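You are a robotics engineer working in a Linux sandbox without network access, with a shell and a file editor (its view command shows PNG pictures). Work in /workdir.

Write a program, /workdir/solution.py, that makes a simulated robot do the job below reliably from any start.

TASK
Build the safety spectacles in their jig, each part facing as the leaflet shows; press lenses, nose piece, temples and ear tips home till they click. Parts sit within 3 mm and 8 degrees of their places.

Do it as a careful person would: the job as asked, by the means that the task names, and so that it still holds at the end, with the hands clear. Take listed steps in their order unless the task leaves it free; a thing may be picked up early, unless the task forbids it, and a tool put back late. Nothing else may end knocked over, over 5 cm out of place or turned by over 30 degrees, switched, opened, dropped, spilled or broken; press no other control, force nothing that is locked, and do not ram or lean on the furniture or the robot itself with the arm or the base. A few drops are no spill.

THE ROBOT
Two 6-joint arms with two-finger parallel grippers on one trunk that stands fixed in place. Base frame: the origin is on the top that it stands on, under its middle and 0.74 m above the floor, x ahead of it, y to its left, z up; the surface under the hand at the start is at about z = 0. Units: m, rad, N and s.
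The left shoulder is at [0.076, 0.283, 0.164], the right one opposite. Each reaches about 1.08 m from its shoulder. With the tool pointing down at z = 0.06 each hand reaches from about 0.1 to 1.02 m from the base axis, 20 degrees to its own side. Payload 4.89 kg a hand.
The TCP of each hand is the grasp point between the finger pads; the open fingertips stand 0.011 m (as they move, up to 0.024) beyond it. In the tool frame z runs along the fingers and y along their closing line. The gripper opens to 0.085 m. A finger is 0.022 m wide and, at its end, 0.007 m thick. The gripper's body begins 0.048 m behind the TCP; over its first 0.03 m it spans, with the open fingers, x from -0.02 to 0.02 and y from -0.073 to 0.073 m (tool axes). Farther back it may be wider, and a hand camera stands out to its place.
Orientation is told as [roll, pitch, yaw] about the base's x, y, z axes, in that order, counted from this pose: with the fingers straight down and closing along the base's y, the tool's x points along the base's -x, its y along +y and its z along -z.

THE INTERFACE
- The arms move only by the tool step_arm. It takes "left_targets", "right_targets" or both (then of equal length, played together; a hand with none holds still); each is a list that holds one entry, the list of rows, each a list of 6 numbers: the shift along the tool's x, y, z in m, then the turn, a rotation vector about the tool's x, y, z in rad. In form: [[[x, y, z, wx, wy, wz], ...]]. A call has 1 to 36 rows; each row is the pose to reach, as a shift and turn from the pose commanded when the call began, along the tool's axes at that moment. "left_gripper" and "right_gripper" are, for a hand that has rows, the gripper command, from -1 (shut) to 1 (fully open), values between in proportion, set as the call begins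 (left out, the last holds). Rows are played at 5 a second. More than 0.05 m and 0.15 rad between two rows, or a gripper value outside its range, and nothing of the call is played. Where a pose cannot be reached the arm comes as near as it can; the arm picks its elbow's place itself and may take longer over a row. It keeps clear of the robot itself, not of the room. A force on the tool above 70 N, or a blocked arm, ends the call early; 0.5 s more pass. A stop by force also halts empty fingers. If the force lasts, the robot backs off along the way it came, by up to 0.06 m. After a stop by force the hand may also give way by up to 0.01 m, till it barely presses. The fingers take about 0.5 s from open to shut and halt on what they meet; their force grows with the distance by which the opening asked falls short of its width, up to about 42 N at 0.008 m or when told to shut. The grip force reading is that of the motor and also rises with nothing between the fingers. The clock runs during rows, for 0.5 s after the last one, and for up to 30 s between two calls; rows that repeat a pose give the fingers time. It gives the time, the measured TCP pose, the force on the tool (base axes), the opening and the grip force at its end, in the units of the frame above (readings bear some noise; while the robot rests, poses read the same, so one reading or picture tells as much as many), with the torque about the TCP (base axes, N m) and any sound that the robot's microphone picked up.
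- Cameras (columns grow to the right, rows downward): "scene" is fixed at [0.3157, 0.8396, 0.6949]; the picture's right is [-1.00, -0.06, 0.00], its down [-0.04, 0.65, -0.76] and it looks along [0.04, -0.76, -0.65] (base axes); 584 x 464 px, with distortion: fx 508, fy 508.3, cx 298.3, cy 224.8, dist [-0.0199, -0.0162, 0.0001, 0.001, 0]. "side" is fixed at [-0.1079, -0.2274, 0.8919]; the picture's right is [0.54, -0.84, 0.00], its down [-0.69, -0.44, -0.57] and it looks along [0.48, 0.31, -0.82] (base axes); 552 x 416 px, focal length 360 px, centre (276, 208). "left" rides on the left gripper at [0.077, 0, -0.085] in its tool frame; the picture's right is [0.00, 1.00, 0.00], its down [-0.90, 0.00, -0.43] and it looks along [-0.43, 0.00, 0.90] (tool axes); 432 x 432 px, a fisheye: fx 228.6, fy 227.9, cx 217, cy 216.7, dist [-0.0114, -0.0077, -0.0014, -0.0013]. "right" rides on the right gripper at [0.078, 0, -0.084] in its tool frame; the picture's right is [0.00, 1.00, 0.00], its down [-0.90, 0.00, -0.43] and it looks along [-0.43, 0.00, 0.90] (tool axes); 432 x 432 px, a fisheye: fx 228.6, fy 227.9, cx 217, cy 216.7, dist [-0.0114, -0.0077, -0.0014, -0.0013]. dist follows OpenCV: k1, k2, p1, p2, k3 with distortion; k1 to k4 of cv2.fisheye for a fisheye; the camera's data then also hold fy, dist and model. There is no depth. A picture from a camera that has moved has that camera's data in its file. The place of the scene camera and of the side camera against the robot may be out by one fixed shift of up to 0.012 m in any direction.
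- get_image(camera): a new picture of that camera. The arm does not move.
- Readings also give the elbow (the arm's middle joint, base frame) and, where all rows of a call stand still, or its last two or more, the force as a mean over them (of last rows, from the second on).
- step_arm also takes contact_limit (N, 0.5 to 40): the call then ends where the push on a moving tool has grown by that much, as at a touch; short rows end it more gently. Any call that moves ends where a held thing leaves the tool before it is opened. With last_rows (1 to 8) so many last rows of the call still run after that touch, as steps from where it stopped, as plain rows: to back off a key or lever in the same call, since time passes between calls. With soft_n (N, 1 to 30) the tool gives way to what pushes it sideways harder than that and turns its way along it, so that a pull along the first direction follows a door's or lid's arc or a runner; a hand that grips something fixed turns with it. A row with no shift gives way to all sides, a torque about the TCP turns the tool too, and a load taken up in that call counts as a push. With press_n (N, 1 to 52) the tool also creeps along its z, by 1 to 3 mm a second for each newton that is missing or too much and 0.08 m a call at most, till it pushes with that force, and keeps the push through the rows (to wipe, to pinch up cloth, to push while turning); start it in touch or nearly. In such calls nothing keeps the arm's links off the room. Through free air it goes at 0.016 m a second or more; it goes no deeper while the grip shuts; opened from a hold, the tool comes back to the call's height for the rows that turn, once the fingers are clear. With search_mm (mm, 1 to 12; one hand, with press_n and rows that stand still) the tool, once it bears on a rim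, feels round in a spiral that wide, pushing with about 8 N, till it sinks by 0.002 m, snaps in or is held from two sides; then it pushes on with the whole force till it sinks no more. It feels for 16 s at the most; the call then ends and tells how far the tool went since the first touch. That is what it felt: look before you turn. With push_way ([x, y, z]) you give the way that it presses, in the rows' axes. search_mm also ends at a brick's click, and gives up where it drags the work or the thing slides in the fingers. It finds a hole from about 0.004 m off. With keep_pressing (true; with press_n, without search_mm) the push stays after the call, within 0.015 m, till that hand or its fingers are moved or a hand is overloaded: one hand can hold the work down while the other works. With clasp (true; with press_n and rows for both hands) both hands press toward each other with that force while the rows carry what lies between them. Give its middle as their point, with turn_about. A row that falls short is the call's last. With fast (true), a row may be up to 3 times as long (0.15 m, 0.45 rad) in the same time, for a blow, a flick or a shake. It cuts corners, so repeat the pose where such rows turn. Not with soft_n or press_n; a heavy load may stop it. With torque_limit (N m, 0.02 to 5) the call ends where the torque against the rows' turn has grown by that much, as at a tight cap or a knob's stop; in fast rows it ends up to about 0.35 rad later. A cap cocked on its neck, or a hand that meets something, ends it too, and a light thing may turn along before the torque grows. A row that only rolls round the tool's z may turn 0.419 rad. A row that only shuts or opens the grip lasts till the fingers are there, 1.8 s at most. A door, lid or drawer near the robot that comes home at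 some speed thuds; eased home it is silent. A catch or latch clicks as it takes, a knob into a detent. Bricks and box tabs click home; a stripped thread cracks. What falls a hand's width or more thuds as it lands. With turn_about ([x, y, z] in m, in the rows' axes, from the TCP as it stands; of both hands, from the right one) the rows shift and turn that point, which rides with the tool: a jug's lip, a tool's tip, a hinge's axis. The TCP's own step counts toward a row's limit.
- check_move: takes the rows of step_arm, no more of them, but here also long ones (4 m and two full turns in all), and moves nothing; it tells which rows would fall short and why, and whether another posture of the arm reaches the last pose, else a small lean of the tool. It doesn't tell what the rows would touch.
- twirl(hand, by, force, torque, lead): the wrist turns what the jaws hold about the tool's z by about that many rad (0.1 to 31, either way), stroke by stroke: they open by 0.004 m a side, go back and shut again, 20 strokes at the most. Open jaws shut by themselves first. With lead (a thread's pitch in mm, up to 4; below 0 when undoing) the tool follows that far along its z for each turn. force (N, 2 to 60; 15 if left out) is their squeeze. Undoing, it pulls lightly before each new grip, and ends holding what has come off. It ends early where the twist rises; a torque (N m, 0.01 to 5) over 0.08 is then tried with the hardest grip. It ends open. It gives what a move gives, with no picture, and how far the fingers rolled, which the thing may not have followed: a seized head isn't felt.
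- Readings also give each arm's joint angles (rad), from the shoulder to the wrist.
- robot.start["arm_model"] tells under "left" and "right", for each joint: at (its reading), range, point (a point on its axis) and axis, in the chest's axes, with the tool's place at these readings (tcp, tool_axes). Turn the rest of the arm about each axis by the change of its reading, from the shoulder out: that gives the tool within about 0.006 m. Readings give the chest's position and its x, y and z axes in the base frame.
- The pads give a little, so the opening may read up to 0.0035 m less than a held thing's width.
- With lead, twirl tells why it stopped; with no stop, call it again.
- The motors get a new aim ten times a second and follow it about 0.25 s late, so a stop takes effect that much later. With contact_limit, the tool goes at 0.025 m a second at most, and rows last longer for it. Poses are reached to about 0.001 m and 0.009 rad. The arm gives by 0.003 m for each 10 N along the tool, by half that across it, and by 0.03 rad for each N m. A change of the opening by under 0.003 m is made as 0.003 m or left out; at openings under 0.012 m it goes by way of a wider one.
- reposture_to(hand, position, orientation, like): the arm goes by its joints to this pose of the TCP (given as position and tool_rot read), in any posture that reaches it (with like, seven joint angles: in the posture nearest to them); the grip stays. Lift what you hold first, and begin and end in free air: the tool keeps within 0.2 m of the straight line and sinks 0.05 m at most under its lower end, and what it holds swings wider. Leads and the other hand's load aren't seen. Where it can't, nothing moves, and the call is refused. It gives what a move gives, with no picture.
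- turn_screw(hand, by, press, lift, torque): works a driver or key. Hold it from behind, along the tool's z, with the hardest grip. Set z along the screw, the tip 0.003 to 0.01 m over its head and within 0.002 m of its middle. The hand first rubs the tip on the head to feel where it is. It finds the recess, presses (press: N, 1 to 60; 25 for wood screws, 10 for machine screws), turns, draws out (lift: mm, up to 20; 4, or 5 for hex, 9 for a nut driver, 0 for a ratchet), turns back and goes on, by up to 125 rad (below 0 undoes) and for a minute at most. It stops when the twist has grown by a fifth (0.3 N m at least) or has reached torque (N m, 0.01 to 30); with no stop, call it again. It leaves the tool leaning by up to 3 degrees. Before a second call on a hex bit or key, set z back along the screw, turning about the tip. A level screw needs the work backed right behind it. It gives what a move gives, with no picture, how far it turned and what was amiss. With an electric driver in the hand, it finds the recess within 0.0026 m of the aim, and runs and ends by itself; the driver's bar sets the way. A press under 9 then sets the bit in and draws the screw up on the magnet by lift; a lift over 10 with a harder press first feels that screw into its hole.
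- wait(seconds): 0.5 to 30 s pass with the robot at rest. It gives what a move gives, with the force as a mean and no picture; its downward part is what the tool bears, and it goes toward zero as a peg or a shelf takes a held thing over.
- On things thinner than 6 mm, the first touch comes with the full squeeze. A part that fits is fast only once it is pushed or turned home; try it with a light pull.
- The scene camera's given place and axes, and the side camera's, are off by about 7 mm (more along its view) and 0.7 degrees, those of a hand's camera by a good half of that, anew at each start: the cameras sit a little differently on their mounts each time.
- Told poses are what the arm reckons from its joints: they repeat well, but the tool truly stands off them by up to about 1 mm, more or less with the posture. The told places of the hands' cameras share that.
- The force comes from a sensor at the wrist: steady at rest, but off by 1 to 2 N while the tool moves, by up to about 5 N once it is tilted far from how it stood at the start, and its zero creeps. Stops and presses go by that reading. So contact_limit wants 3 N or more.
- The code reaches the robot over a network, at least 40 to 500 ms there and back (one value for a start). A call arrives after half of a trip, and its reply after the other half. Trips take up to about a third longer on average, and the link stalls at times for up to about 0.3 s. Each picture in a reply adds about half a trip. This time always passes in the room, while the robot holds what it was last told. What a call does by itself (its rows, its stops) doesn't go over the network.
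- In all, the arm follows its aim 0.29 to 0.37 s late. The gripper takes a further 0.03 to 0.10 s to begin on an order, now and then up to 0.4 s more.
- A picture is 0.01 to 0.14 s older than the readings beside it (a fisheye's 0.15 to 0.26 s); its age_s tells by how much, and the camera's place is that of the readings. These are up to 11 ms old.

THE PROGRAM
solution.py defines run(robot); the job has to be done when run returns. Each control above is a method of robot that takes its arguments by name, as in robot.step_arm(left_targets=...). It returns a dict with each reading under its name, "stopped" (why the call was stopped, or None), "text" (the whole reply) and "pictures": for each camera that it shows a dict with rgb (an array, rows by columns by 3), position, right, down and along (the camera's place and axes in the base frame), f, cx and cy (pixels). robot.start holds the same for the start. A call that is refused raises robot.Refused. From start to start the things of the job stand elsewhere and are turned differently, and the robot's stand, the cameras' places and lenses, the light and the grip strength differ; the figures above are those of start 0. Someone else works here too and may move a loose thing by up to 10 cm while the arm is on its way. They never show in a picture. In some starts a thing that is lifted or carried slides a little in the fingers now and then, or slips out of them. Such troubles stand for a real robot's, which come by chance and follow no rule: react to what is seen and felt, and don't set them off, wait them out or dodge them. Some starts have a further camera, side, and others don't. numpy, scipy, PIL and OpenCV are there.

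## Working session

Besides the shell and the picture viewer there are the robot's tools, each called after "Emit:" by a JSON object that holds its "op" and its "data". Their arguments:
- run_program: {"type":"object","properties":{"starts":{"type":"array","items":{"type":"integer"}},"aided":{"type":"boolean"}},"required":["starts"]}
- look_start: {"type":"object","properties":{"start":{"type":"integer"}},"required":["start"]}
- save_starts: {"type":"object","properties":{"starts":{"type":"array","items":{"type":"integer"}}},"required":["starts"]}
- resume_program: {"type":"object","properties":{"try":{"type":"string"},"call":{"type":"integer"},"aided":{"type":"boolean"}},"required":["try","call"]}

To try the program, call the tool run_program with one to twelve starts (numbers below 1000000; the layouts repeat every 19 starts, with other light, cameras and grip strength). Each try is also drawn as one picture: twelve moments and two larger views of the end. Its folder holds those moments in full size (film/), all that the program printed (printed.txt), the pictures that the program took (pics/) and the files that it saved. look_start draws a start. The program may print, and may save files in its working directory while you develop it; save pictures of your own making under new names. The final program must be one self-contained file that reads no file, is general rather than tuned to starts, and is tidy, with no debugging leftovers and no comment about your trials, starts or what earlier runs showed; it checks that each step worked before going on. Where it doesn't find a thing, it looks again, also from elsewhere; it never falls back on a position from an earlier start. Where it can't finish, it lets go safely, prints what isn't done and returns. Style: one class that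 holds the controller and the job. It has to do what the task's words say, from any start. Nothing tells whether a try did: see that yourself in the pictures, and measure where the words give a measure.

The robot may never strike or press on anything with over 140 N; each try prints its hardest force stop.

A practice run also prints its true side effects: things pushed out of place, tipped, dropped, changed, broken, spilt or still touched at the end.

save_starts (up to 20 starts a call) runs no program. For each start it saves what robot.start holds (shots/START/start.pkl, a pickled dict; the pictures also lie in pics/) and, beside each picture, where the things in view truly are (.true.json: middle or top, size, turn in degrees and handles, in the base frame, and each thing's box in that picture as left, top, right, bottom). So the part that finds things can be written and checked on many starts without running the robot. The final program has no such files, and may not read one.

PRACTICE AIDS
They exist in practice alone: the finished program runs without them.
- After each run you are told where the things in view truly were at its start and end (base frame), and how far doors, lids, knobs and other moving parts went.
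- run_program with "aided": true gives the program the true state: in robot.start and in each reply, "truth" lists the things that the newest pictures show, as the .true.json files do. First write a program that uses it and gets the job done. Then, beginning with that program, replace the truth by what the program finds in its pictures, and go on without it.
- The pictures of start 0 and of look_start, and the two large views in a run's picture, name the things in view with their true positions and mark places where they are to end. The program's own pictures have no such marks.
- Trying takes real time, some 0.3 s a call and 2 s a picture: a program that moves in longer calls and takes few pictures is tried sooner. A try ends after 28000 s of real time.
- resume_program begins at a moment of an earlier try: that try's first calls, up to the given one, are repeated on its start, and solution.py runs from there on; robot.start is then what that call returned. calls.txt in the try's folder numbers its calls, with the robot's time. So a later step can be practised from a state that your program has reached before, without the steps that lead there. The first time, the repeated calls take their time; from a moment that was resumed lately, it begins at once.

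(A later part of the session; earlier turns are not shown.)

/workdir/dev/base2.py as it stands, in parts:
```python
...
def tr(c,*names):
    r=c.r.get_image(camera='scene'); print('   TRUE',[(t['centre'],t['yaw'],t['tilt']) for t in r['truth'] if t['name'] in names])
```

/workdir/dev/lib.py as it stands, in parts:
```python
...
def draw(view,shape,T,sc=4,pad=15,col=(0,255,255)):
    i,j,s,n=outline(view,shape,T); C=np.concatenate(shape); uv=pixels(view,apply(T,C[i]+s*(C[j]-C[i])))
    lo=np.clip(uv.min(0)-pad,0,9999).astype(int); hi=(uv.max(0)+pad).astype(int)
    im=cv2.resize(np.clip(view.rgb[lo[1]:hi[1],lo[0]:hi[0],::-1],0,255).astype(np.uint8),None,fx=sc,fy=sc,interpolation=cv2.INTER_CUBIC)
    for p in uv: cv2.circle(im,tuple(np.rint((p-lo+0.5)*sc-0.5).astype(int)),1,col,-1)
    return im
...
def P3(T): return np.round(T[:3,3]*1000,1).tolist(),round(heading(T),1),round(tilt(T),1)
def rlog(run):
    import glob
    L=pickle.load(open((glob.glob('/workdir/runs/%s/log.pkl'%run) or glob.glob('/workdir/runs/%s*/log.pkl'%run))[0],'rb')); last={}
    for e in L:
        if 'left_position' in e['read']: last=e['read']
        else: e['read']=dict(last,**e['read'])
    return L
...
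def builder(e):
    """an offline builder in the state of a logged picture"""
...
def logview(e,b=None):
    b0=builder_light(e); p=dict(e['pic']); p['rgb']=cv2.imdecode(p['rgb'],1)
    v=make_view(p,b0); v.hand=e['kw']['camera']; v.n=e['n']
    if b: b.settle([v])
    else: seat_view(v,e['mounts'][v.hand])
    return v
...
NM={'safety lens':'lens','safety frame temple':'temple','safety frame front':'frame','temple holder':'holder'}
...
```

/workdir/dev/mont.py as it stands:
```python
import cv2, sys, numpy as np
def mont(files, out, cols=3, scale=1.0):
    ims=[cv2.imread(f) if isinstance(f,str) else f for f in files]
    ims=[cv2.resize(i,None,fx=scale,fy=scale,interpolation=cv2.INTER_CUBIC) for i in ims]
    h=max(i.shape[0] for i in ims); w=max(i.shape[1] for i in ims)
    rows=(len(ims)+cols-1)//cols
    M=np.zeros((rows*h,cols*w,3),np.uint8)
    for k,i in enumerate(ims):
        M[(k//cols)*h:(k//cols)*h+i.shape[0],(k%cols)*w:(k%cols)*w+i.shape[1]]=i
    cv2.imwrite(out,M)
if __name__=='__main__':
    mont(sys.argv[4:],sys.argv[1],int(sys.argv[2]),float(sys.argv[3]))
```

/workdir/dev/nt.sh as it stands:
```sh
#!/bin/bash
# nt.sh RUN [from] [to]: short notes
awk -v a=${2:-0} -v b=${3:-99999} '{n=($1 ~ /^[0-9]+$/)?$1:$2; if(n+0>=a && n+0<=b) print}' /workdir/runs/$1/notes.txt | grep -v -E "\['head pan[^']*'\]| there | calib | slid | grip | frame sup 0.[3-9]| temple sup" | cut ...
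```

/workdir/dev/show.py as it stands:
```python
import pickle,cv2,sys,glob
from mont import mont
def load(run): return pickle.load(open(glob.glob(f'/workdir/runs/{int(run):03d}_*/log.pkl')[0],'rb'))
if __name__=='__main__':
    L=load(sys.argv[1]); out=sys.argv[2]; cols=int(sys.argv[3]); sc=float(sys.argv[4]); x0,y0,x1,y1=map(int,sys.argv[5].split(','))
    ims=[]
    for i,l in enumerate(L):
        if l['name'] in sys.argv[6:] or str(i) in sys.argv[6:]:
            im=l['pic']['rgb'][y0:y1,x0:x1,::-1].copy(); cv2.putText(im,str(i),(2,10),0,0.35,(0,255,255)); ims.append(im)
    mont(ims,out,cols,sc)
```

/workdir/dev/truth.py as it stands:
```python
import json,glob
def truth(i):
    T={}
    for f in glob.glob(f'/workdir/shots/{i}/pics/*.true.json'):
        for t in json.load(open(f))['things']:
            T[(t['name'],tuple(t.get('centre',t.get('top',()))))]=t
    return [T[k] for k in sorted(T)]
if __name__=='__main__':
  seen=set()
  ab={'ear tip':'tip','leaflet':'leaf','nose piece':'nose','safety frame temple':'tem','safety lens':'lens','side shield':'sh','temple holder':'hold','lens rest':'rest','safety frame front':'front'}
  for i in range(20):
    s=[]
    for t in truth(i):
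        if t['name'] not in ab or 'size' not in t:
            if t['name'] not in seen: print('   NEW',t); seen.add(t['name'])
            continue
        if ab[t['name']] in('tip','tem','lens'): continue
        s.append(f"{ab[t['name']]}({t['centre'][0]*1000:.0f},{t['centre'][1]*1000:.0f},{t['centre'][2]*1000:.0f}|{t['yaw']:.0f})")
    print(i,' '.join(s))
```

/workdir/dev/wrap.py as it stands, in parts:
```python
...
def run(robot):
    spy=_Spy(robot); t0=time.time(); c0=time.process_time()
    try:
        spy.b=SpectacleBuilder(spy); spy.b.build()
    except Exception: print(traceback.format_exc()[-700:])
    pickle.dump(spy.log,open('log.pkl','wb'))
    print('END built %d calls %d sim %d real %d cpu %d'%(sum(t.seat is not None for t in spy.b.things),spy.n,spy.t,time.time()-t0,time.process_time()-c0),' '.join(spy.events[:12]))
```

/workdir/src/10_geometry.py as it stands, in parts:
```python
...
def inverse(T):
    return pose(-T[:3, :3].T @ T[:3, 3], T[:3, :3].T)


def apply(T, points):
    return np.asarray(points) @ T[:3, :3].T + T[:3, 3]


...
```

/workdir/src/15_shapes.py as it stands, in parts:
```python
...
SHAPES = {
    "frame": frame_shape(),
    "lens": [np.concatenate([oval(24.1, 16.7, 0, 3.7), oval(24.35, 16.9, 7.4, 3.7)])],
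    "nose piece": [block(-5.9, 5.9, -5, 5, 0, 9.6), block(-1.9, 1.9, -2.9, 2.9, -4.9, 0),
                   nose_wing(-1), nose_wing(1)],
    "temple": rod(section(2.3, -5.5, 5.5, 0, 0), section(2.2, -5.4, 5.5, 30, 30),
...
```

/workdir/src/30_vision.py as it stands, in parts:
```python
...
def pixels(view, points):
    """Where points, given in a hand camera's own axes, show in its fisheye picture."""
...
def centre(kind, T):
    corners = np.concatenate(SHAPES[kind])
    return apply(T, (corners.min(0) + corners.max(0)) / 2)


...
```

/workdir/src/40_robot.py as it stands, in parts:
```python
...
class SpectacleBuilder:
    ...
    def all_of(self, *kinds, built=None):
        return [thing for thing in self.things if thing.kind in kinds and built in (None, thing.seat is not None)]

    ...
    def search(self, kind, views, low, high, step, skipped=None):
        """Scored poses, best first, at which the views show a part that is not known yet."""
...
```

View /workdir/v/a.png

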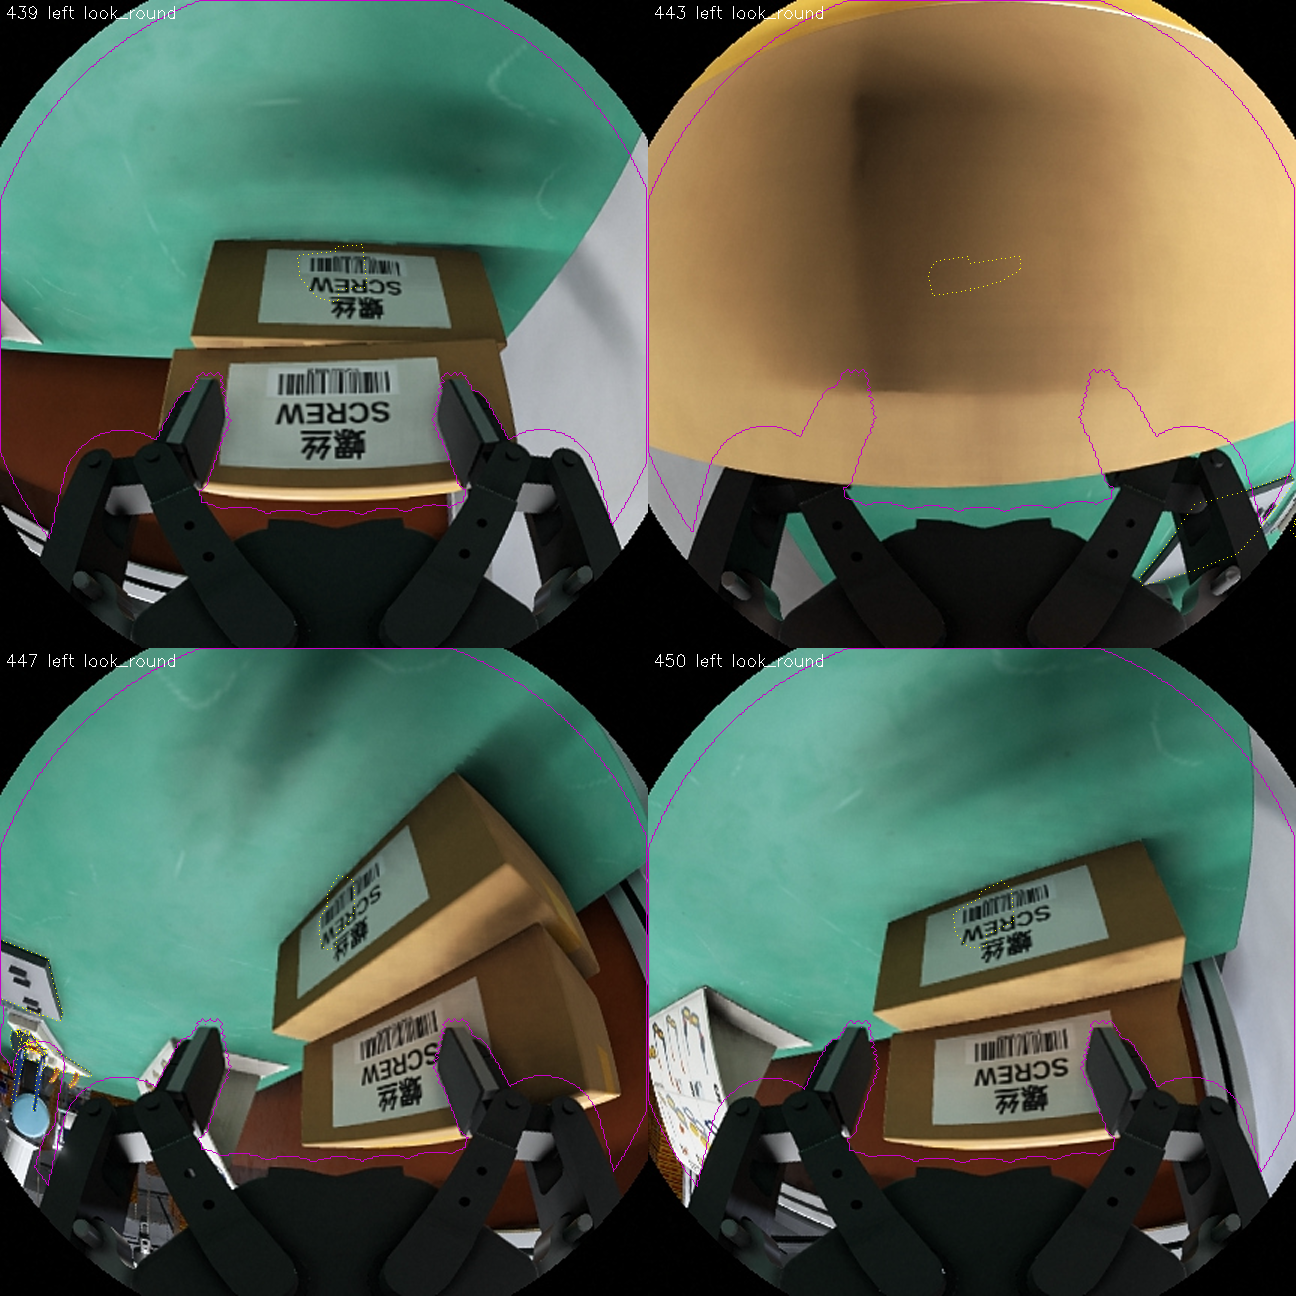

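```bash
cd /workdir/dev; python - <<'EOF'
from truth import truth
import numpy as np
ab={'leaflet':'leaf','nose piece':'nose','side shield':'sh','temple holder':'hold','lens rest':'rest','safety frame front':'fr'}
for i in range(19):
    s=[];o=[]
    for t in truth(i):
        if 'size' not in t: continue
        c=np.round(np.array(t['centre'])*1000).astype(int)
        if t['name'] in ab: s.append('%s(%d,%d%s)'%(ab[t['name']],c[0],c[1],',z%d t%d'%(c[2],t['tilt']) if t['name'] in('side shield','nose piece') and (t['tilt'] not in(0,15) or c[2]>18) else ''))
        elif not any(k in t['name'] for k in('ear tip','temple','safety lens','test ball')): o.append('%s(%d,%d,%d)'%(t['name'].replace('sealed ','')[:9],*c))
    print(i,' '.join(s)); print('      ',' '.join(o))
EOF
```

```text
0 leaf(555,65) nose(222,96) sh(180,41) sh(184,-105) hold(325,-103)
       poly bag (680,-370,35) screw box(670,674,105)
1 leaf(633,-19) rest(389,156) nose(196,229) fr(300,-50) sh(187,-292) sh(398,-237,z29 t0) hold(404,-255)
       poly bag (680,-570,35)
2 leaf(563,19) rest(308,276) nose(409,82) sh(146,-92) sh(173,-237) hold(279,-191)
       poly bag (630,-470,35)
3 leaf(619,64) nose(196,31) fr(300,0) sh(228,-349) sh(396,-42) hold(382,-218)
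       poly bag (680,-520,35)
4 leaf(532,65) rest(226,336) nose(420,379) fr(200,100) sh(174,228,z5 t90) sh(266,-138)
       screw box(570,624,105) screw box(570,630,35)
5 leaf(501,-25) nose(316,162) sh(103,67) sh(272,107,z5 t90)
       poly bag (580,-470,35) screw box(570,574,105) screw box(570,580,35)
6 leaf(595,24) nose(450,100) sh(346,40,z25 t0) sh(462,-197,z4 t90) hold(359,-205)
       odds tin(275,406,9) poly bag (680,-470,35) screw box(670,574,105) screw box(670,580,35)
7 leaf(555,92) nose(175,252,z11 t19) fr(300,100) sh(401,30) sh(414,-177) hold(291,-148)
       odds tin(404,345,9) poly bag (680,-420,35) screw box(670,624,105)
8 leaf(524,90) rest(311,266) nose(140,-20) fr(250,50) sh(193,95,z22 t16) sh(314,-61)
       poly bag (630,-470,35)
9 leaf(596,0) rest(307,220) nose(375,-101) fr(300,0) sh(216,-307,z29 t0) sh(383,103)
       poly bag (680,-520,35)
10 leaf(587,34) rest(321,267) nose(215,-6) fr(300,50) sh(308,-73,z9 t74) sh(333,-306) hold(372,-174)
       poly bag (680,-470,35)
11 leaf(530,114) nose(145,18) fr(250,0) sh(163,-320) sh(377,-208)
       poly bag (630,-520,35)
12 leaf(518,-88) nose(85,27) sh(260,-92,z25 t0) sh(348,-179)
       poly bag (630,-520,35)
13 leaf(610,66) rest(315,305) nose(187,104) fr(300,100) sh(216,-100,z29 t0) sh(425,-59) hold(207,-115)
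       odds tin(338,492,9) poly bag (680,-420,35)
14 leaf(600,-13) nose(386,77) sh(384,9) sh(391,-69)
       poly bag (680,-520,35) screw box(670,524,105) screw box(670,530,35)
15 leaf(637,-20) rest(249,214) nose(431,96) fr(300,0) sh(359,-3) sh(450,-97)
       odds tin(273,373,9) poly bag (680,-520,35) screw box(670,524,105)
16 leaf(599,206) rest(306,330) nose(135,118) sh(208,-242) sh(283,-266)
       poly bag (680,-420,35) screw box(670,624,105) screw box(670,630,35)
17 leaf(567,16) nose(376,-34) fr(250,0) sh(317,109) sh(361,-193)
       poly bag (630,-520,35)
18 leaf(597,97) rest(205,221) nose(401,-19) fr(300,0) sh(225,-152) sh(396,-222,z29 t0) hold(348,-249)
       odds tin(399,315,9) poly bag (680,-520,35)
```

```bash
cd /workdir; cat dev/d5.py; for s in 8 12 26; do echo == $s; W=200 dev/nt.sh 024_start$s 260 | grep -v -E "peck|held|press|frame sup"; done; cat runs/024_start6/printed.txt
```

```text
from lib import *
ims=[]; kind='side shield'; S=200
for a in sys.argv[1:]:
  run,n0,n1=a.split(':'); L=rlog(run)
  for e in [x for x in L if 'pic' in x and int(n0)<=x['n']<=int(n1)]:
    b=builder(e); v=logview(e,b)
    c=[t for t in e['things'] if t['kind']==kind]; t=min(c,key=lambda t:norm(centre(kind,t['pose'])-b.frame.pose[:3,3]))
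    q=apply(inverse(v.camera),centre(kind,t['pose'])); u=pixels(v,q); r=int(228*.035/norm(q)); sc=S/(2*r)
    g=lambda im:np.clip(cv2.resize(cv2.getRectSubPix(im.astype(np.float32).copy(),(2*r,2*r),tuple(u)),(S,S),interpolation=cv2.INTER_CUBIC),0,255).astype(np.uint8)
    im=g(v.rgb[:,:,::-1]); m=g(np.dstack([v.maps['smoke']*255]*3))
    T=inverse(v.camera)@t['pose']; i,j,s,_=outline(v,SHAPES[kind],T,3); C=np.concatenate(SHAPES[kind])
    for p in pixels(v,apply(T,C[i]+s*(C[j]-C[i]))): cv2.circle(m,tuple(np.rint((p-u)*sc+S/2-.5).astype(int)),1,(255,0,255),-1)
    cv2.putText(im,'%s %d'%(run[-1],e['n']),(2,14),0,.5,(0,255,255)); ims.append(np.vstack([im,m]))
mont(ims,'../v/a.png',8)
== 8
  275 trouble #### the side shield is not where it was seen 
308 stock ear  0.98 [0.3, 0.0, -0.4] y0 t0 | ear  0.96 [0.3, -0.1, -0.4] y0 t0 | side 0.62 [0.3, 0.4, -0.0] y2 t4 | side 0.34 [35.1, 322.8, -2.8] y-117 t64 clutter 17
 326 plan side shield left lean 15/14 w 2.3 open 16 cost -0.5 score 0.69  err [0.5, -0.4, 0.0] y0 t0 
  345 slide height 0.7 
  358 shield sup 1.00 n 0 moved [0.7, -0.0, 0.7, 2.2, -2.1, 26.4] err [-0.2, -0.7, -0.1] y2 t0 
  375 trouble #### the side shield is not where it was seen 
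407 stock ear  0.97 [0.6, 0.2, -0.5] y0 t0 | ear  0.94 [0.4, -0.1, -0.4] y0 t0 | side 0.48 [1.3, -1.3, -2.1] y-2 t-6 clutter 34
  426 trouble #### the side shield is not where it was seen 
== 12
 262 plan temple right lean 0/0 w 3.9 open 18 cost -1.4 score 0.94  err [-1.6, 0.8, -0.1] y0 t0 
  304 trouble #### the side shield is not where it was seen 
336 stock ear  0.98 [-1.6, 0.7, -0.5] y0 t0 | ear  0.96 [-2.0, 0.1, -0.4] y0 t0 | side 0.61 [-2.8, 0.3, -0.1] y0 t6 | side 0.38 [311.6, 654.9, 2.2] y116 t4 clutter 20
 353 plan side shield right lean 14/14 w 2.3 open 16 cost -0.5 score 0.75  err [-1.8, 0.3, 0.1] y0 t0 
  372 slide height 0.4 
  386 shield sup 1.00 n 0 moved [-0.4, -0.2, 0.4, 2.7, 1.6, 4.2] err [-1.3, 0.9, 0.1] y0 t0 
  404 trouble #### the side shield is not where it was seen 
435 stock ear  0.97 [-1.6, 0.5, -0.5] y0 t0 | ear  0.96 [-2.1, 0.0, -0.5] y0 t0 | side 0.35 [390.2, 567.1, -2.8] y81 t2 clutter 33
  444 trouble #### the side shield is not where it was seen 
== 26
261 stock ear  0.93 [0.5, 0.9, -0.3] y0 t0 | ear  0.93 [0.5, 0.4, -0.6] y0 t0 | temp 0.72 [0.9, -0.1, 0.3] y1 t0 | temp 0.71 [0.7, 0.7, 0.3] y0 t0 | side 0.50 [0.1, -0.3, 0.5] y-4 t2 | side 0.45 [-0.3
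 279 plan temple left lean 0/0 w 3.9 open 18 cost -1.4 score 0.86  err [0.9, 0.2, -0.0] y0 t0 
 324 plan temple right lean 0/0 w 3.9 open 18 cost -1.4 score 0.91  err [0.8, 0.9, -0.1] y-1 t0 
 397 plan side shield right lean 14/15 w 2.3 open 16 cost -0.5 score 0.68  err [0.6, 0.7, 0.7] y0 t0 
  416 slide height 32.2 
   MOVED 417 side shield by 35 to [297, 166, 51]
  430 shield sup 0.59 n 0 moved [0.2, 0.7, 12.7, 3.6, 1.3, 81.8] err [2.6, 0.5, 12.0] y3 t0 
  430 trouble #### the side shield is not down on its temple 
463 stock ear  0.89 [0.3, 0.7, -0.4] y0 t0 | ear  0.87 [0.3, 1.1, -0.5] y0 t0 | side 0.63 [1.5, 0.3, -0.0] y-4 t4 | side 0.52 [0.3, 0.2, -0.0] y2 t1 clutter 12
 515 plan side shield left lean 0/0 w 9.1 open 23 cost -0.7 score 0.77  err [0.9, -0.7, 0.3] y0 t0 
  532 slide height 38.0 
   MOVED 533 side shield by 38 to [297, 34, 51]
  545 shield sup 1.00 n 0 moved [0.9, -0.5, 0.6, -0.5, 1.6, -5.2] err [0.7, -0.0, 0.2] y1 t0 
 563 plan ear tip right lean 0/0 w 9.0 open 23 cost -1.4 score 1.08  err [0.6, 0.6, -0.6] y-1 t0 
 599 plan ear tip right lean 0/0 w 9.0 open 23 cost -1.4 score 1.07  err [0.7, 0.1, -0.5] y0 t0 
side shield: no grip takes the side shield to its seat
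side shield: no grip takes the side shield to its seat
side shield: no grip takes the side shield to its seat
not done: side shield, ear tip, ear tip
END built 6 calls 443 sim 930 real 993 cpu 131 slid128 slid295 moved298 moved331
```

```bash
cd /workdir/dev; cat > d5.py <<'EOF'
"""d5.py RUN:a:b[:x:y:z] ...: crops round a shield (the true one nearest the camera's aim) and the smoke mask"""
from lib import *
ims=[]; kind='side shield'; S=int(__import__('os').environ.get('S',200))
for a in sys.argv[1:]:
  run,n0,n1,*xyz=a.split(':'); L=rlog(run)
  for e in [x for x in L if 'pic' in x and int(n0)<=x['n']<=int(n1)]:
    b=builder(e); v=logview(e,b)
    if xyz: c=np.array(xyz,float)/1000
    else:
        cs=[np.array(t['centre']) for t in e['read']['truth'] if t['name']==kind]
        if not cs: continue
        c=min(cs,key=lambda c:norm(pixels(v,apply(inverse(v.camera),c))-v.centre))
    q=apply(inverse(v.camera),c); u=pixels(v,q); r=int(228*.04/norm(q)); sc=S/(2*r)
    g=lambda im:np.clip(cv2.resize(cv2.getRectSubPix(im.astype(np.float32).copy(),(2*r,2*r),tuple(u)),(S,S),interpolation=cv2.INTER_CUBIC),0,255).astype(np.uint8)
    im=g(v.rgb[:,:,::-1]); m=g(np.dstack([v.maps['smoke']*255]*3)*(.5+.5*v.open[...,None]))
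    cv2.putText(im,'%s %d'%(run[9:],e['n']),(2,14),0,.5,(0,255,255)); ims.append(np.vstack([im,m]))
mont(ims,'../v/a.png',1600//S)
EOF
python d5.py 024_start8:408:426:193:95:22 024_start4:485:518:174:228:5 024_start12:387:404:260:-92:25
```

```text
(no output)
```

View /workdir/v/a.png

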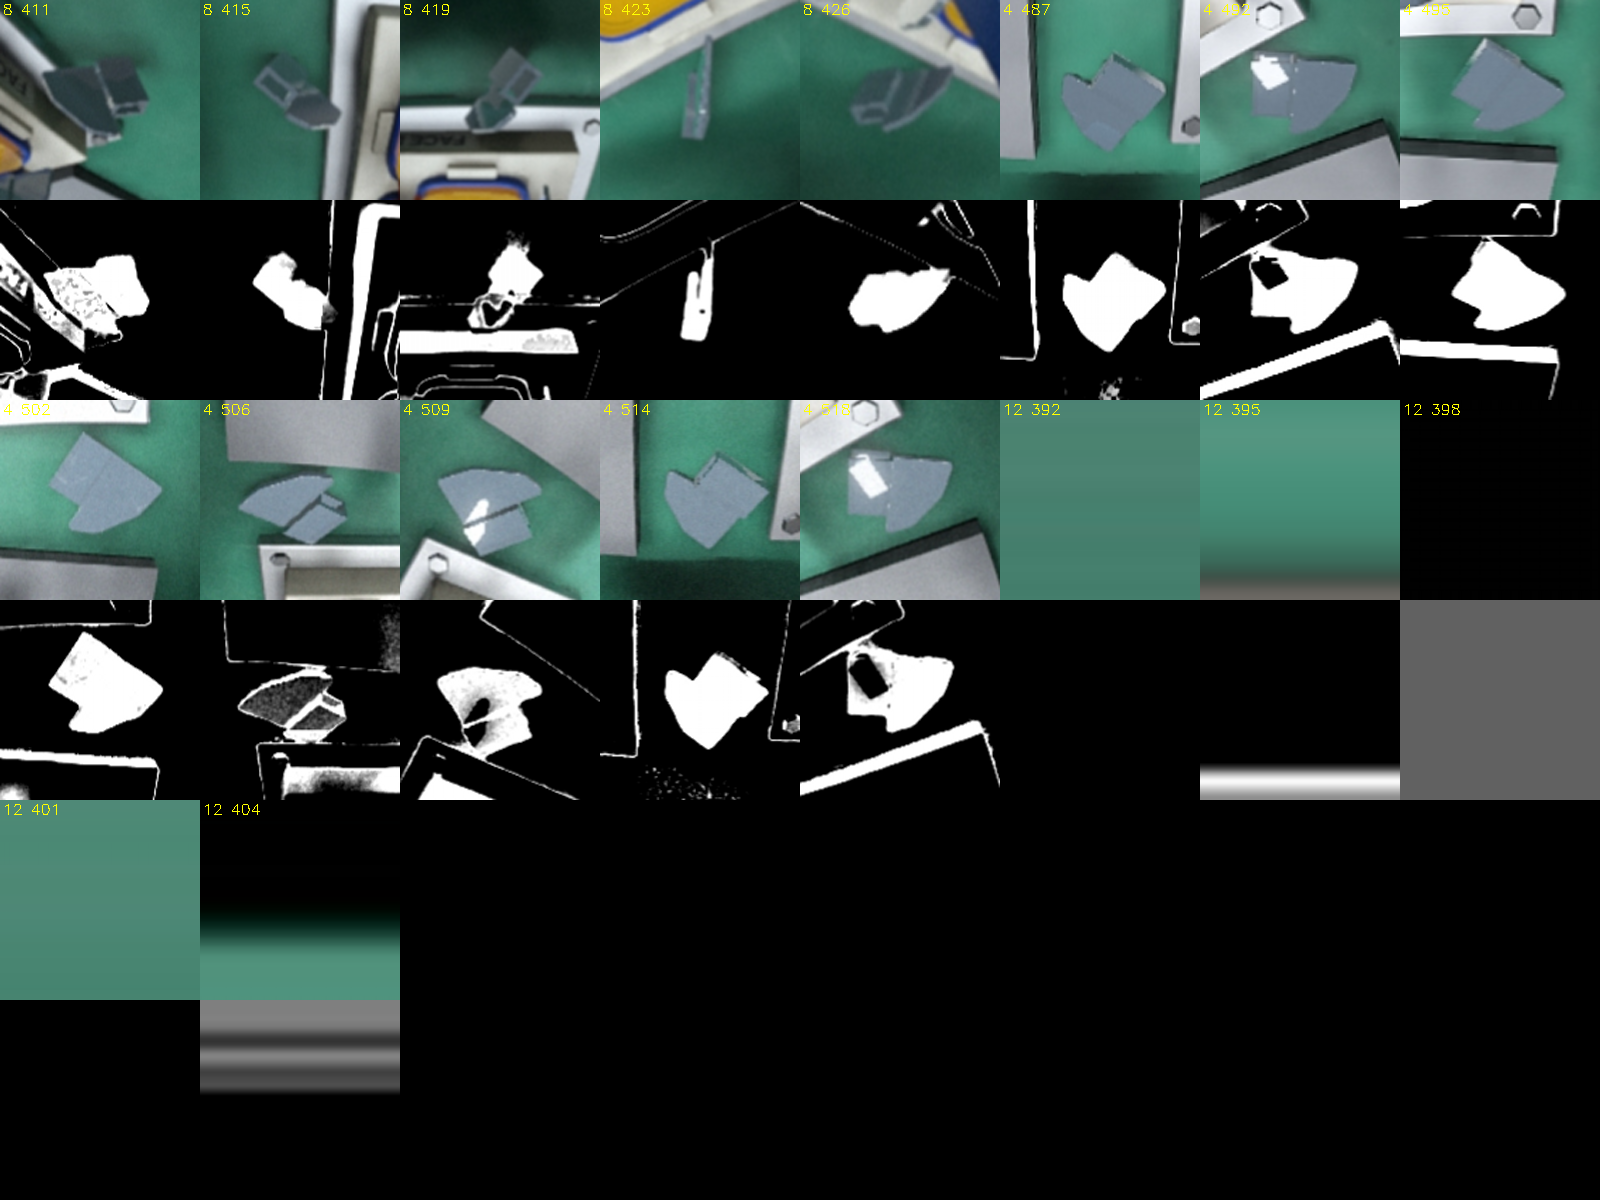

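```bash
cd /workdir/dev; cat > ex.py <<'EOF'
"""ex.py RUN:a:b ...: redo an examine offline, with its lumps"""
from lib import *
import os
kind=os.environ.get('K','side shield'); ims=[]
for a in sys.argv[1:]:
    run,n0,n1=a.split(':'); L=rlog(run); E=[x for x in L if 'pic' in x and int(n0)<=x['n']<=int(n1) and 'examine' in x['where']]
    b=builder(E[0]); views=[logview(e,b) for e in E]; v=views[0]
    part=min(b.all_of(kind,built=False),key=lambda t:norm(pixels(v,apply(inverse(v.camera),centre(kind,t.pose)))-v.centre))
    mid=centre(kind,part.pose); tr=min([t for e in E for t in e['read']['truth'] if NM.get(t['name'],t['name'])==kind],key=lambda t:norm(t['centre']-mid))
    print(a,[e['n'] for e in E],'believed',np.round(mid*1000),'true',tr['centre'],tr['yaw'],tr['tilt'])
    rec=recognise
    def spy(kind,lump,step,views,boxes,stands):
        s,T=rec(kind,lump,step,views,boxes,stands)
        print('   lump',len(lump),np.round(lump.min(0)*1000),np.round(lump.max(0)*1000),'score %.2f'%s,T is not None and (np.round((centre(kind,T)-tr['centre'])*1000,1),P3(T)[1:])); return s,T
    globals()['recognise']=spy
    for vs in ([views[:3],views[:5]] if len(views)>3 else [views]):
        t0=time.time(); f=b.search(kind,vs,(*(mid[:2]-.05),.001),mid+.05,.0025,part); print('  ->',[round(s,2) for s,_ in f],'%.1fs'%(time.time()-t0))
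    globals()['recognise']=rec
    if f:
        T=f[0][1]
        ims+=[cv2.resize(draw(v,SHAPES[kind],inverse(v.camera)@T,4,20),(260,260)) for v in views[:5]]
if ims: mont(ims,'../v/a.png',5)
EOF
python ex.py 024_start8:408:426 024_start4:485:518 024_start8:359:375  024_start8:255:275 024_start12:280:304
```

```text
024_start8:408:426 [411, 415, 419, 423, 426] believed [194.  94.  20.] true [0.193, 0.095, 0.022] 51.0 16
  -> [] 0.9s
  -> [np.float64(0.34)] 1.3s
024_start4:485:518 [487, 492, 495, 502, 506, 509, 514, 518] believed [173. 218.  16.] true [0.174, 0.228, 0.005] 139.0 90
  -> [] 0.9s
  -> [np.float64(0.46)] 1.3s
024_start8:359:375 [363, 366, 369, 372, 375] believed [228. 418.  19.] true [0.248, 0.116, 0.051] -90.0 0
  -> [] 0.1s
  -> [] 0.7s
024_start8:255:275 [260, 264, 268, 272, 275] believed [194.  94.  22.] true [0.193, 0.095, 0.022] 51.0 16
  -> [] 0.7s
  -> [] 0.6s
024_start12:280:304 [291, 294, 297, 301, 304] believed [259. -91.  25.] true [0.26, -0.092, 0.025] -89.0 0
  -> [] 0.8s
  -> [np.float64(0.5)] 1.8s
```

```bash
cd /workdir/dev; sed -i "s/globals()\['recognise'\]=/lib.recognise=/; s/^import os/import os,lib/" ex.py; python ex.py 024_start8:408:426 024_start4:485:518  024_start8:255:275 024_start12:280:304
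```

```text
024_start8:408:426 [411, 415, 419, 423, 426] believed [194.  94.  20.] true [0.193, 0.095, 0.022] 51.0 16
   lump 153 [207.  44.  34.] [242.  81.  66.] score 0.13 (array([ 32. , -36.5,  19.9]), (np.float64(-30.4), np.float64(94.9)))
   lump 19 [227.  71.  34.] [229.  91.  38.] score 0.11 (array([ 39.6, -14.2,  12.6]), (np.float64(111.6), np.float64(11.0)))
   lump 16 [202. 136.  11.] [204. 146.  24.] score 0.04 (array([18.2, 51.5, -9.9]), (np.float64(140.3), np.float64(1.7)))
   lump 16 [204. 119.  14.] [204. 134.  21.] score 0.15 (array([16.7, 28.5, -5.8]), (np.float64(-1.4), np.float64(2.8)))
   lump 13 [199. 131.  44.] [204. 146.  54.] score 0.14 (array([12.4, 42.8, 25. ]), (np.float64(-2.9), np.float64(6.0)))
  -> [] 0.9s
   lump 1174 [174.  79.   1.] [214. 129.  48.] score 0.34 (array([7.3, 9.4, 4.5]), (np.float64(-161.9), np.float64(81.3)))
   lump 44 [212.  44.  16.] [214.  81.  28.] score 0.29 (array([ 24.9, -28.7,   2.7]), (np.float64(-172.7), np.float64(10.3)))
   lump 16 [202.  44.  26.] [204.  49.  41.] score 0.14 (array([ 12.1, -50.5,  10.4]), (np.float64(-139.0), np.float64(3.3)))
   lump 15 [227. 134.  21.] [237. 134.  31.] score 0.17 (array([39.4, 34.4, -4.3]), (np.float64(-17.3), np.float64(3.3)))
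   lump 15 [209.  94.  44.] [214. 104.  51.] score 0.15 (array([20.6,  7.9, 24.1]), (np.float64(143.1), np.float64(3.2)))
  -> [np.float64(0.34)] 1.2s
024_start4:485:518 [487, 492, 495, 502, 506, 509, 514, 518] believed [173. 218.  16.] true [0.174, 0.228, 0.005] 139.0 90
   lump 4082 [148. 186.   1.] [225. 253.  81.] score 0.11 (array([ 15.5, -23. ,  58.2]), (np.float64(48.6), np.float64(92.4)))
   lump 203 [195. 203.  36.] [225. 251.  81.] score 0.25 (array([44.8, -2.9, 71.5]), (np.float64(129.2), np.float64(4.2)))
   lump 20 [208. 181.  19.] [223. 188.  38.] score 0.22 (array([ 40.2, -44.6,  24.1]), (np.float64(-91.5), np.float64(10.3)))
   lump 14 [160. 183.  11.] [168. 188.  21.] score 0.05 (array([ -7.8, -38.2,   8. ]), (np.float64(128.7), np.float64(4.9)))
   lump 13 [163. 168.  11.] [163. 176.  19.] score 0.17 (array([  7.6, -52.7,  -7.6]), (np.float64(91.4), np.float64(9.9)))
  -> [] 0.9s
   lump 1870 [150. 191.   1.] [208. 243.  56.] score 0.24 (array([  2.9, -17.5,  36.4]), (np.float64(-146.2), np.float64(86.8)))
   lump 105 [150. 243.   4.] [188. 253.  24.] score 0.26 (array([-1. , 22.6, 14.4]), (np.float64(87.9), np.float64(8.6)))
   lump 40 [193. 248.   6.] [223. 248.  16.] score 0.19 (array([35. , 23.2,  9.3]), (np.float64(73.6), np.float64(11.0)))
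   lump 12 [175. 183.  14.] [195. 183.  16.] score 0.46 (array([  8.7, -66.7,  -0.8]), (np.float64(-91.1), np.float64(95.5)))
   lump 11 [213. 183.  14.] [225. 183.  16.] score 0.27 (array([ 47.5, -63.4,  15.3]), (np.float64(8.1), np.float64(25.7)))
  -> [np.float64(0.46)] 1.3s
024_start8:255:275 [260, 264, 268, 272, 275] believed [194.  94.  22.] true [0.193, 0.095, 0.022] 51.0 16
   lump 57 [219.  44.  36.] [241.  57.  48.] score 0.11 (array([ 40.3, -45.6,  18.7]), (np.float64(-90.2), np.float64(0.2)))
   lump 29 [201. 124.  46.] [201. 147.  56.] score 0.18 (array([11.4, 39.2, 22.7]), (np.float64(-2.5), np.float64(5.5)))
   lump 19 [201. 134.   8.] [206. 147.  19.] score 0.00 (array([ 17.3,  49.3, -11.5]), (np.float64(172.4), np.float64(2.7)))
   lump 19 [206. 137.  44.] [219. 147.  61.] score 0.17 (array([20.6, 45.1, 34.3]), (np.float64(-179.8), np.float64(4.0)))
  -> [] 0.8s
   lump 1376 [174.  44.   1.] [216. 129.  48.] score 0.24 (array([13.4, -0.5, 10.8]), (np.float64(148.9), np.float64(86.7)))
   lump 25 [209.  87.  44.] [219. 104.  54.] score 0.18 (array([20.9,  6.9, 26.7]), (np.float64(-176.6), np.float64(5.7)))
  -> [] 0.7s
024_start12:280:304 [291, 294, 297, 301, 304] believed [259. -91.  25.] true [0.26, -0.092, 0.025] -89.0 0
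   lump 83 [224. -89.  34.] [254. -51.  54.] score 0.11 (array([-19.1,  25.6,   9. ]), (np.float64(-15.6), np.float64(88.1)))
   lump 21 [274. -61.  46.] [276. -46.  56.] score 0.10 (array([14. , 66.7, 18.9]), (np.float64(2.7), np.float64(2.1)))
   lump 19 [ 274. -111.    6.] [ 291. -101.   19.] score -0.04 (array([ 24.2,  -5.1, -16. ]), (np.float64(11.4), np.float64(2.5)))
   lump 15 [259. -76.  58.] [264. -71.  74.] score 0.11 (array([-0.5, 31.1, 47.6]), (np.float64(-168.5), np.float64(1.3)))
   lump 10 [294. -89.  11.] [294. -79.  19.] score 0.10 (array([ 36.6,  10.9, -10. ]), (np.float64(92.8), np.float64(2.8)))
  -> [] 0.9s
   lump 1586 [ 216. -116.   11.] [284. -81.  58.] score 0.27 (array([-15.5,  -9.9,  14.2]), (np.float64(-80.6), np.float64(4.1)))
   lump 57 [236. -69.  74.] [249. -54.  84.] score 0.20 (array([-17.1,  29.7,  60.3]), (np.float64(24.5), np.float64(4.6)))
   lump 26 [254. -76.  56.] [261. -71.  76.] score 0.14 (array([ 4.9, 39.5, 44.8]), (np.float64(156.4), np.float64(5.4)))
   lump 24 [246. -81.  34.] [261. -74.  46.] score 0.15 (array([-4. , 21.6, 11.8]), (np.float64(149.1), np.float64(5.8)))
   lump 16 [ 256. -101.    6.] [ 291. -101.    8.] score 0.09 (array([ 19.4,  -6.8, -18. ]), (np.float64(138.4), np.float64(88.1)))
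   lump 16 [214. -71.  11.] [214. -61.  19.] score 0.50 (array([-25.3,  37.8, -21.4]), (np.float64(113.3), np.float64(74.1)))
   lump 12 [254. -74.  44.] [261. -71.  51.] score 0.13 (array([ 1.9, 27.3, 25. ]), (np.float64(140.8), np.float64(4.0)))
  -> [np.float64(0.5)] 1.6s
```

View /workdir/v/a.png

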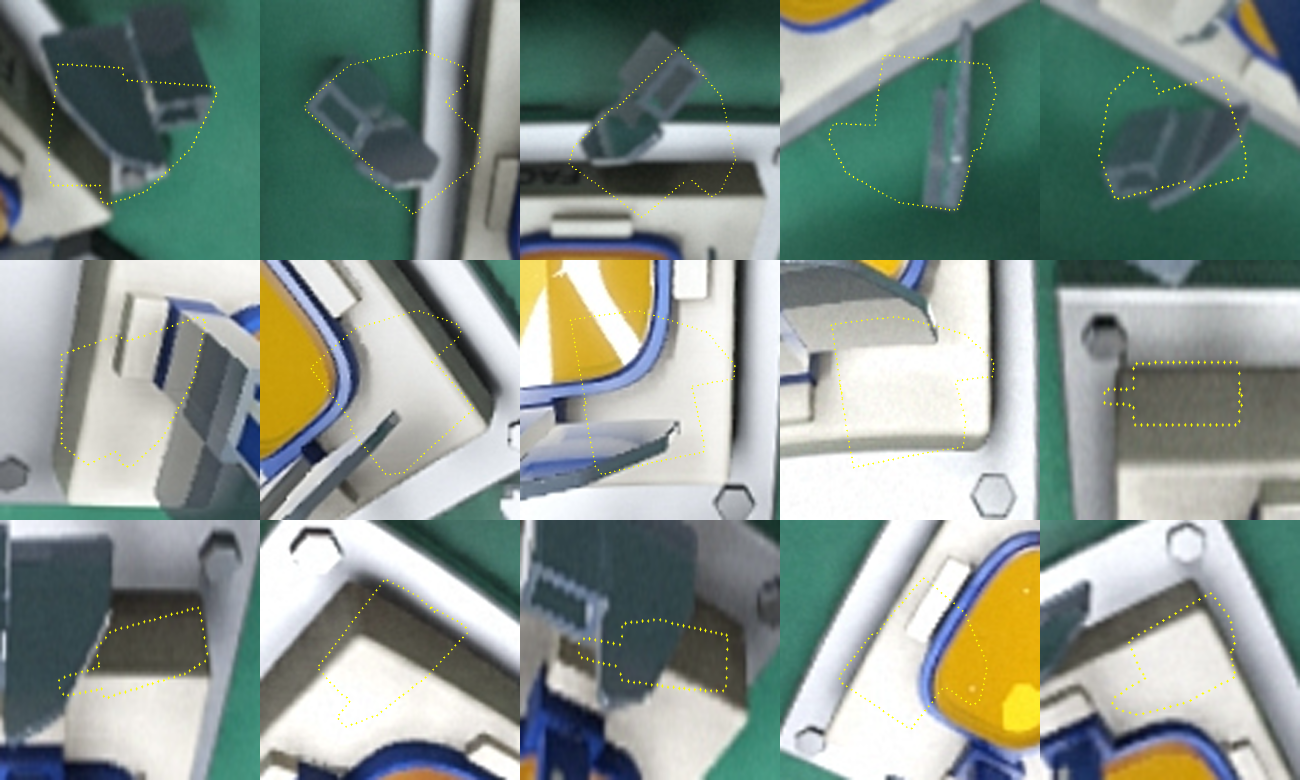

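```bash
cd /workdir/dev; W=100 ./nt.sh 024_start6 255 445 | grep -E "plan|stock|trouble"; python - <<'EOF'
from lib import *
for run in ('024_start6','024_start13','024_start10','023_start9','023_start1'):
    L=rlog(run); print(run,[e['n'] for e in L if 'pic' in e and 'examine' in e['where'] and e['n']>255])
EOF
python d5.py 024_start12:280:304:260:-92:25 024_start6:265:284:346:40:25 024_start6:344:360:462:-197:4 024_start13:545:566:216:-100:29 024_start10:265:290:308:-73:9
```

```text
 285 plan side shield left lean 14/14 w 36.6 open 51 cost 0.1 score 0.72 VIA TABLE err [-0.5, 0.7, -
 313 plan side shield left lean 0/0 w 9.1 open 23 cost -0.8 score 0.79  err [0.3, 0.5, -0.1] y0 t0 
388 stock ear  0.93 [-1.0, 1.6, -0.4] y1 t0 | ear  0.91 [-0.9, 1.0, -0.5] y0 t0 | side 0.69 [-2.9, -
430 stock ear  0.90 [-1.2, 1.5, -0.4] y1 t0 | ear  0.84 [-1.1, 1.1, -0.4] y1 t0 | side 0.75 [-1.6, 1
024_start6 [275, 279, 282, 303, 307, 310, 336, 339, 343, 349, 353, 356, 391, 395, 398, 433, 437, 440]
024_start13 [274, 277, 281, 379, 382, 386, 423, 427, 431, 473, 477, 480, 488, 492, 496, 523, 527, 531, 534, 538, 541, 551, 555, 560, 563, 566, 592, 595, 599, 604, 608, 611, 641, 645, 648]
024_start10 [267, 271, 274, 277, 281, 289, 292, 296, 299, 302, 330, 333, 337, 345, 348, 352, 356, 359, 381, 385, 388, 414, 417, 421, 424, 428, 431, 459, 463, 467]
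023_start9 []
023_start1 [256, 259, 297, 300, 305, 336, 340, 343, 347, 350, 391, 395, 399, 403, 407]
```

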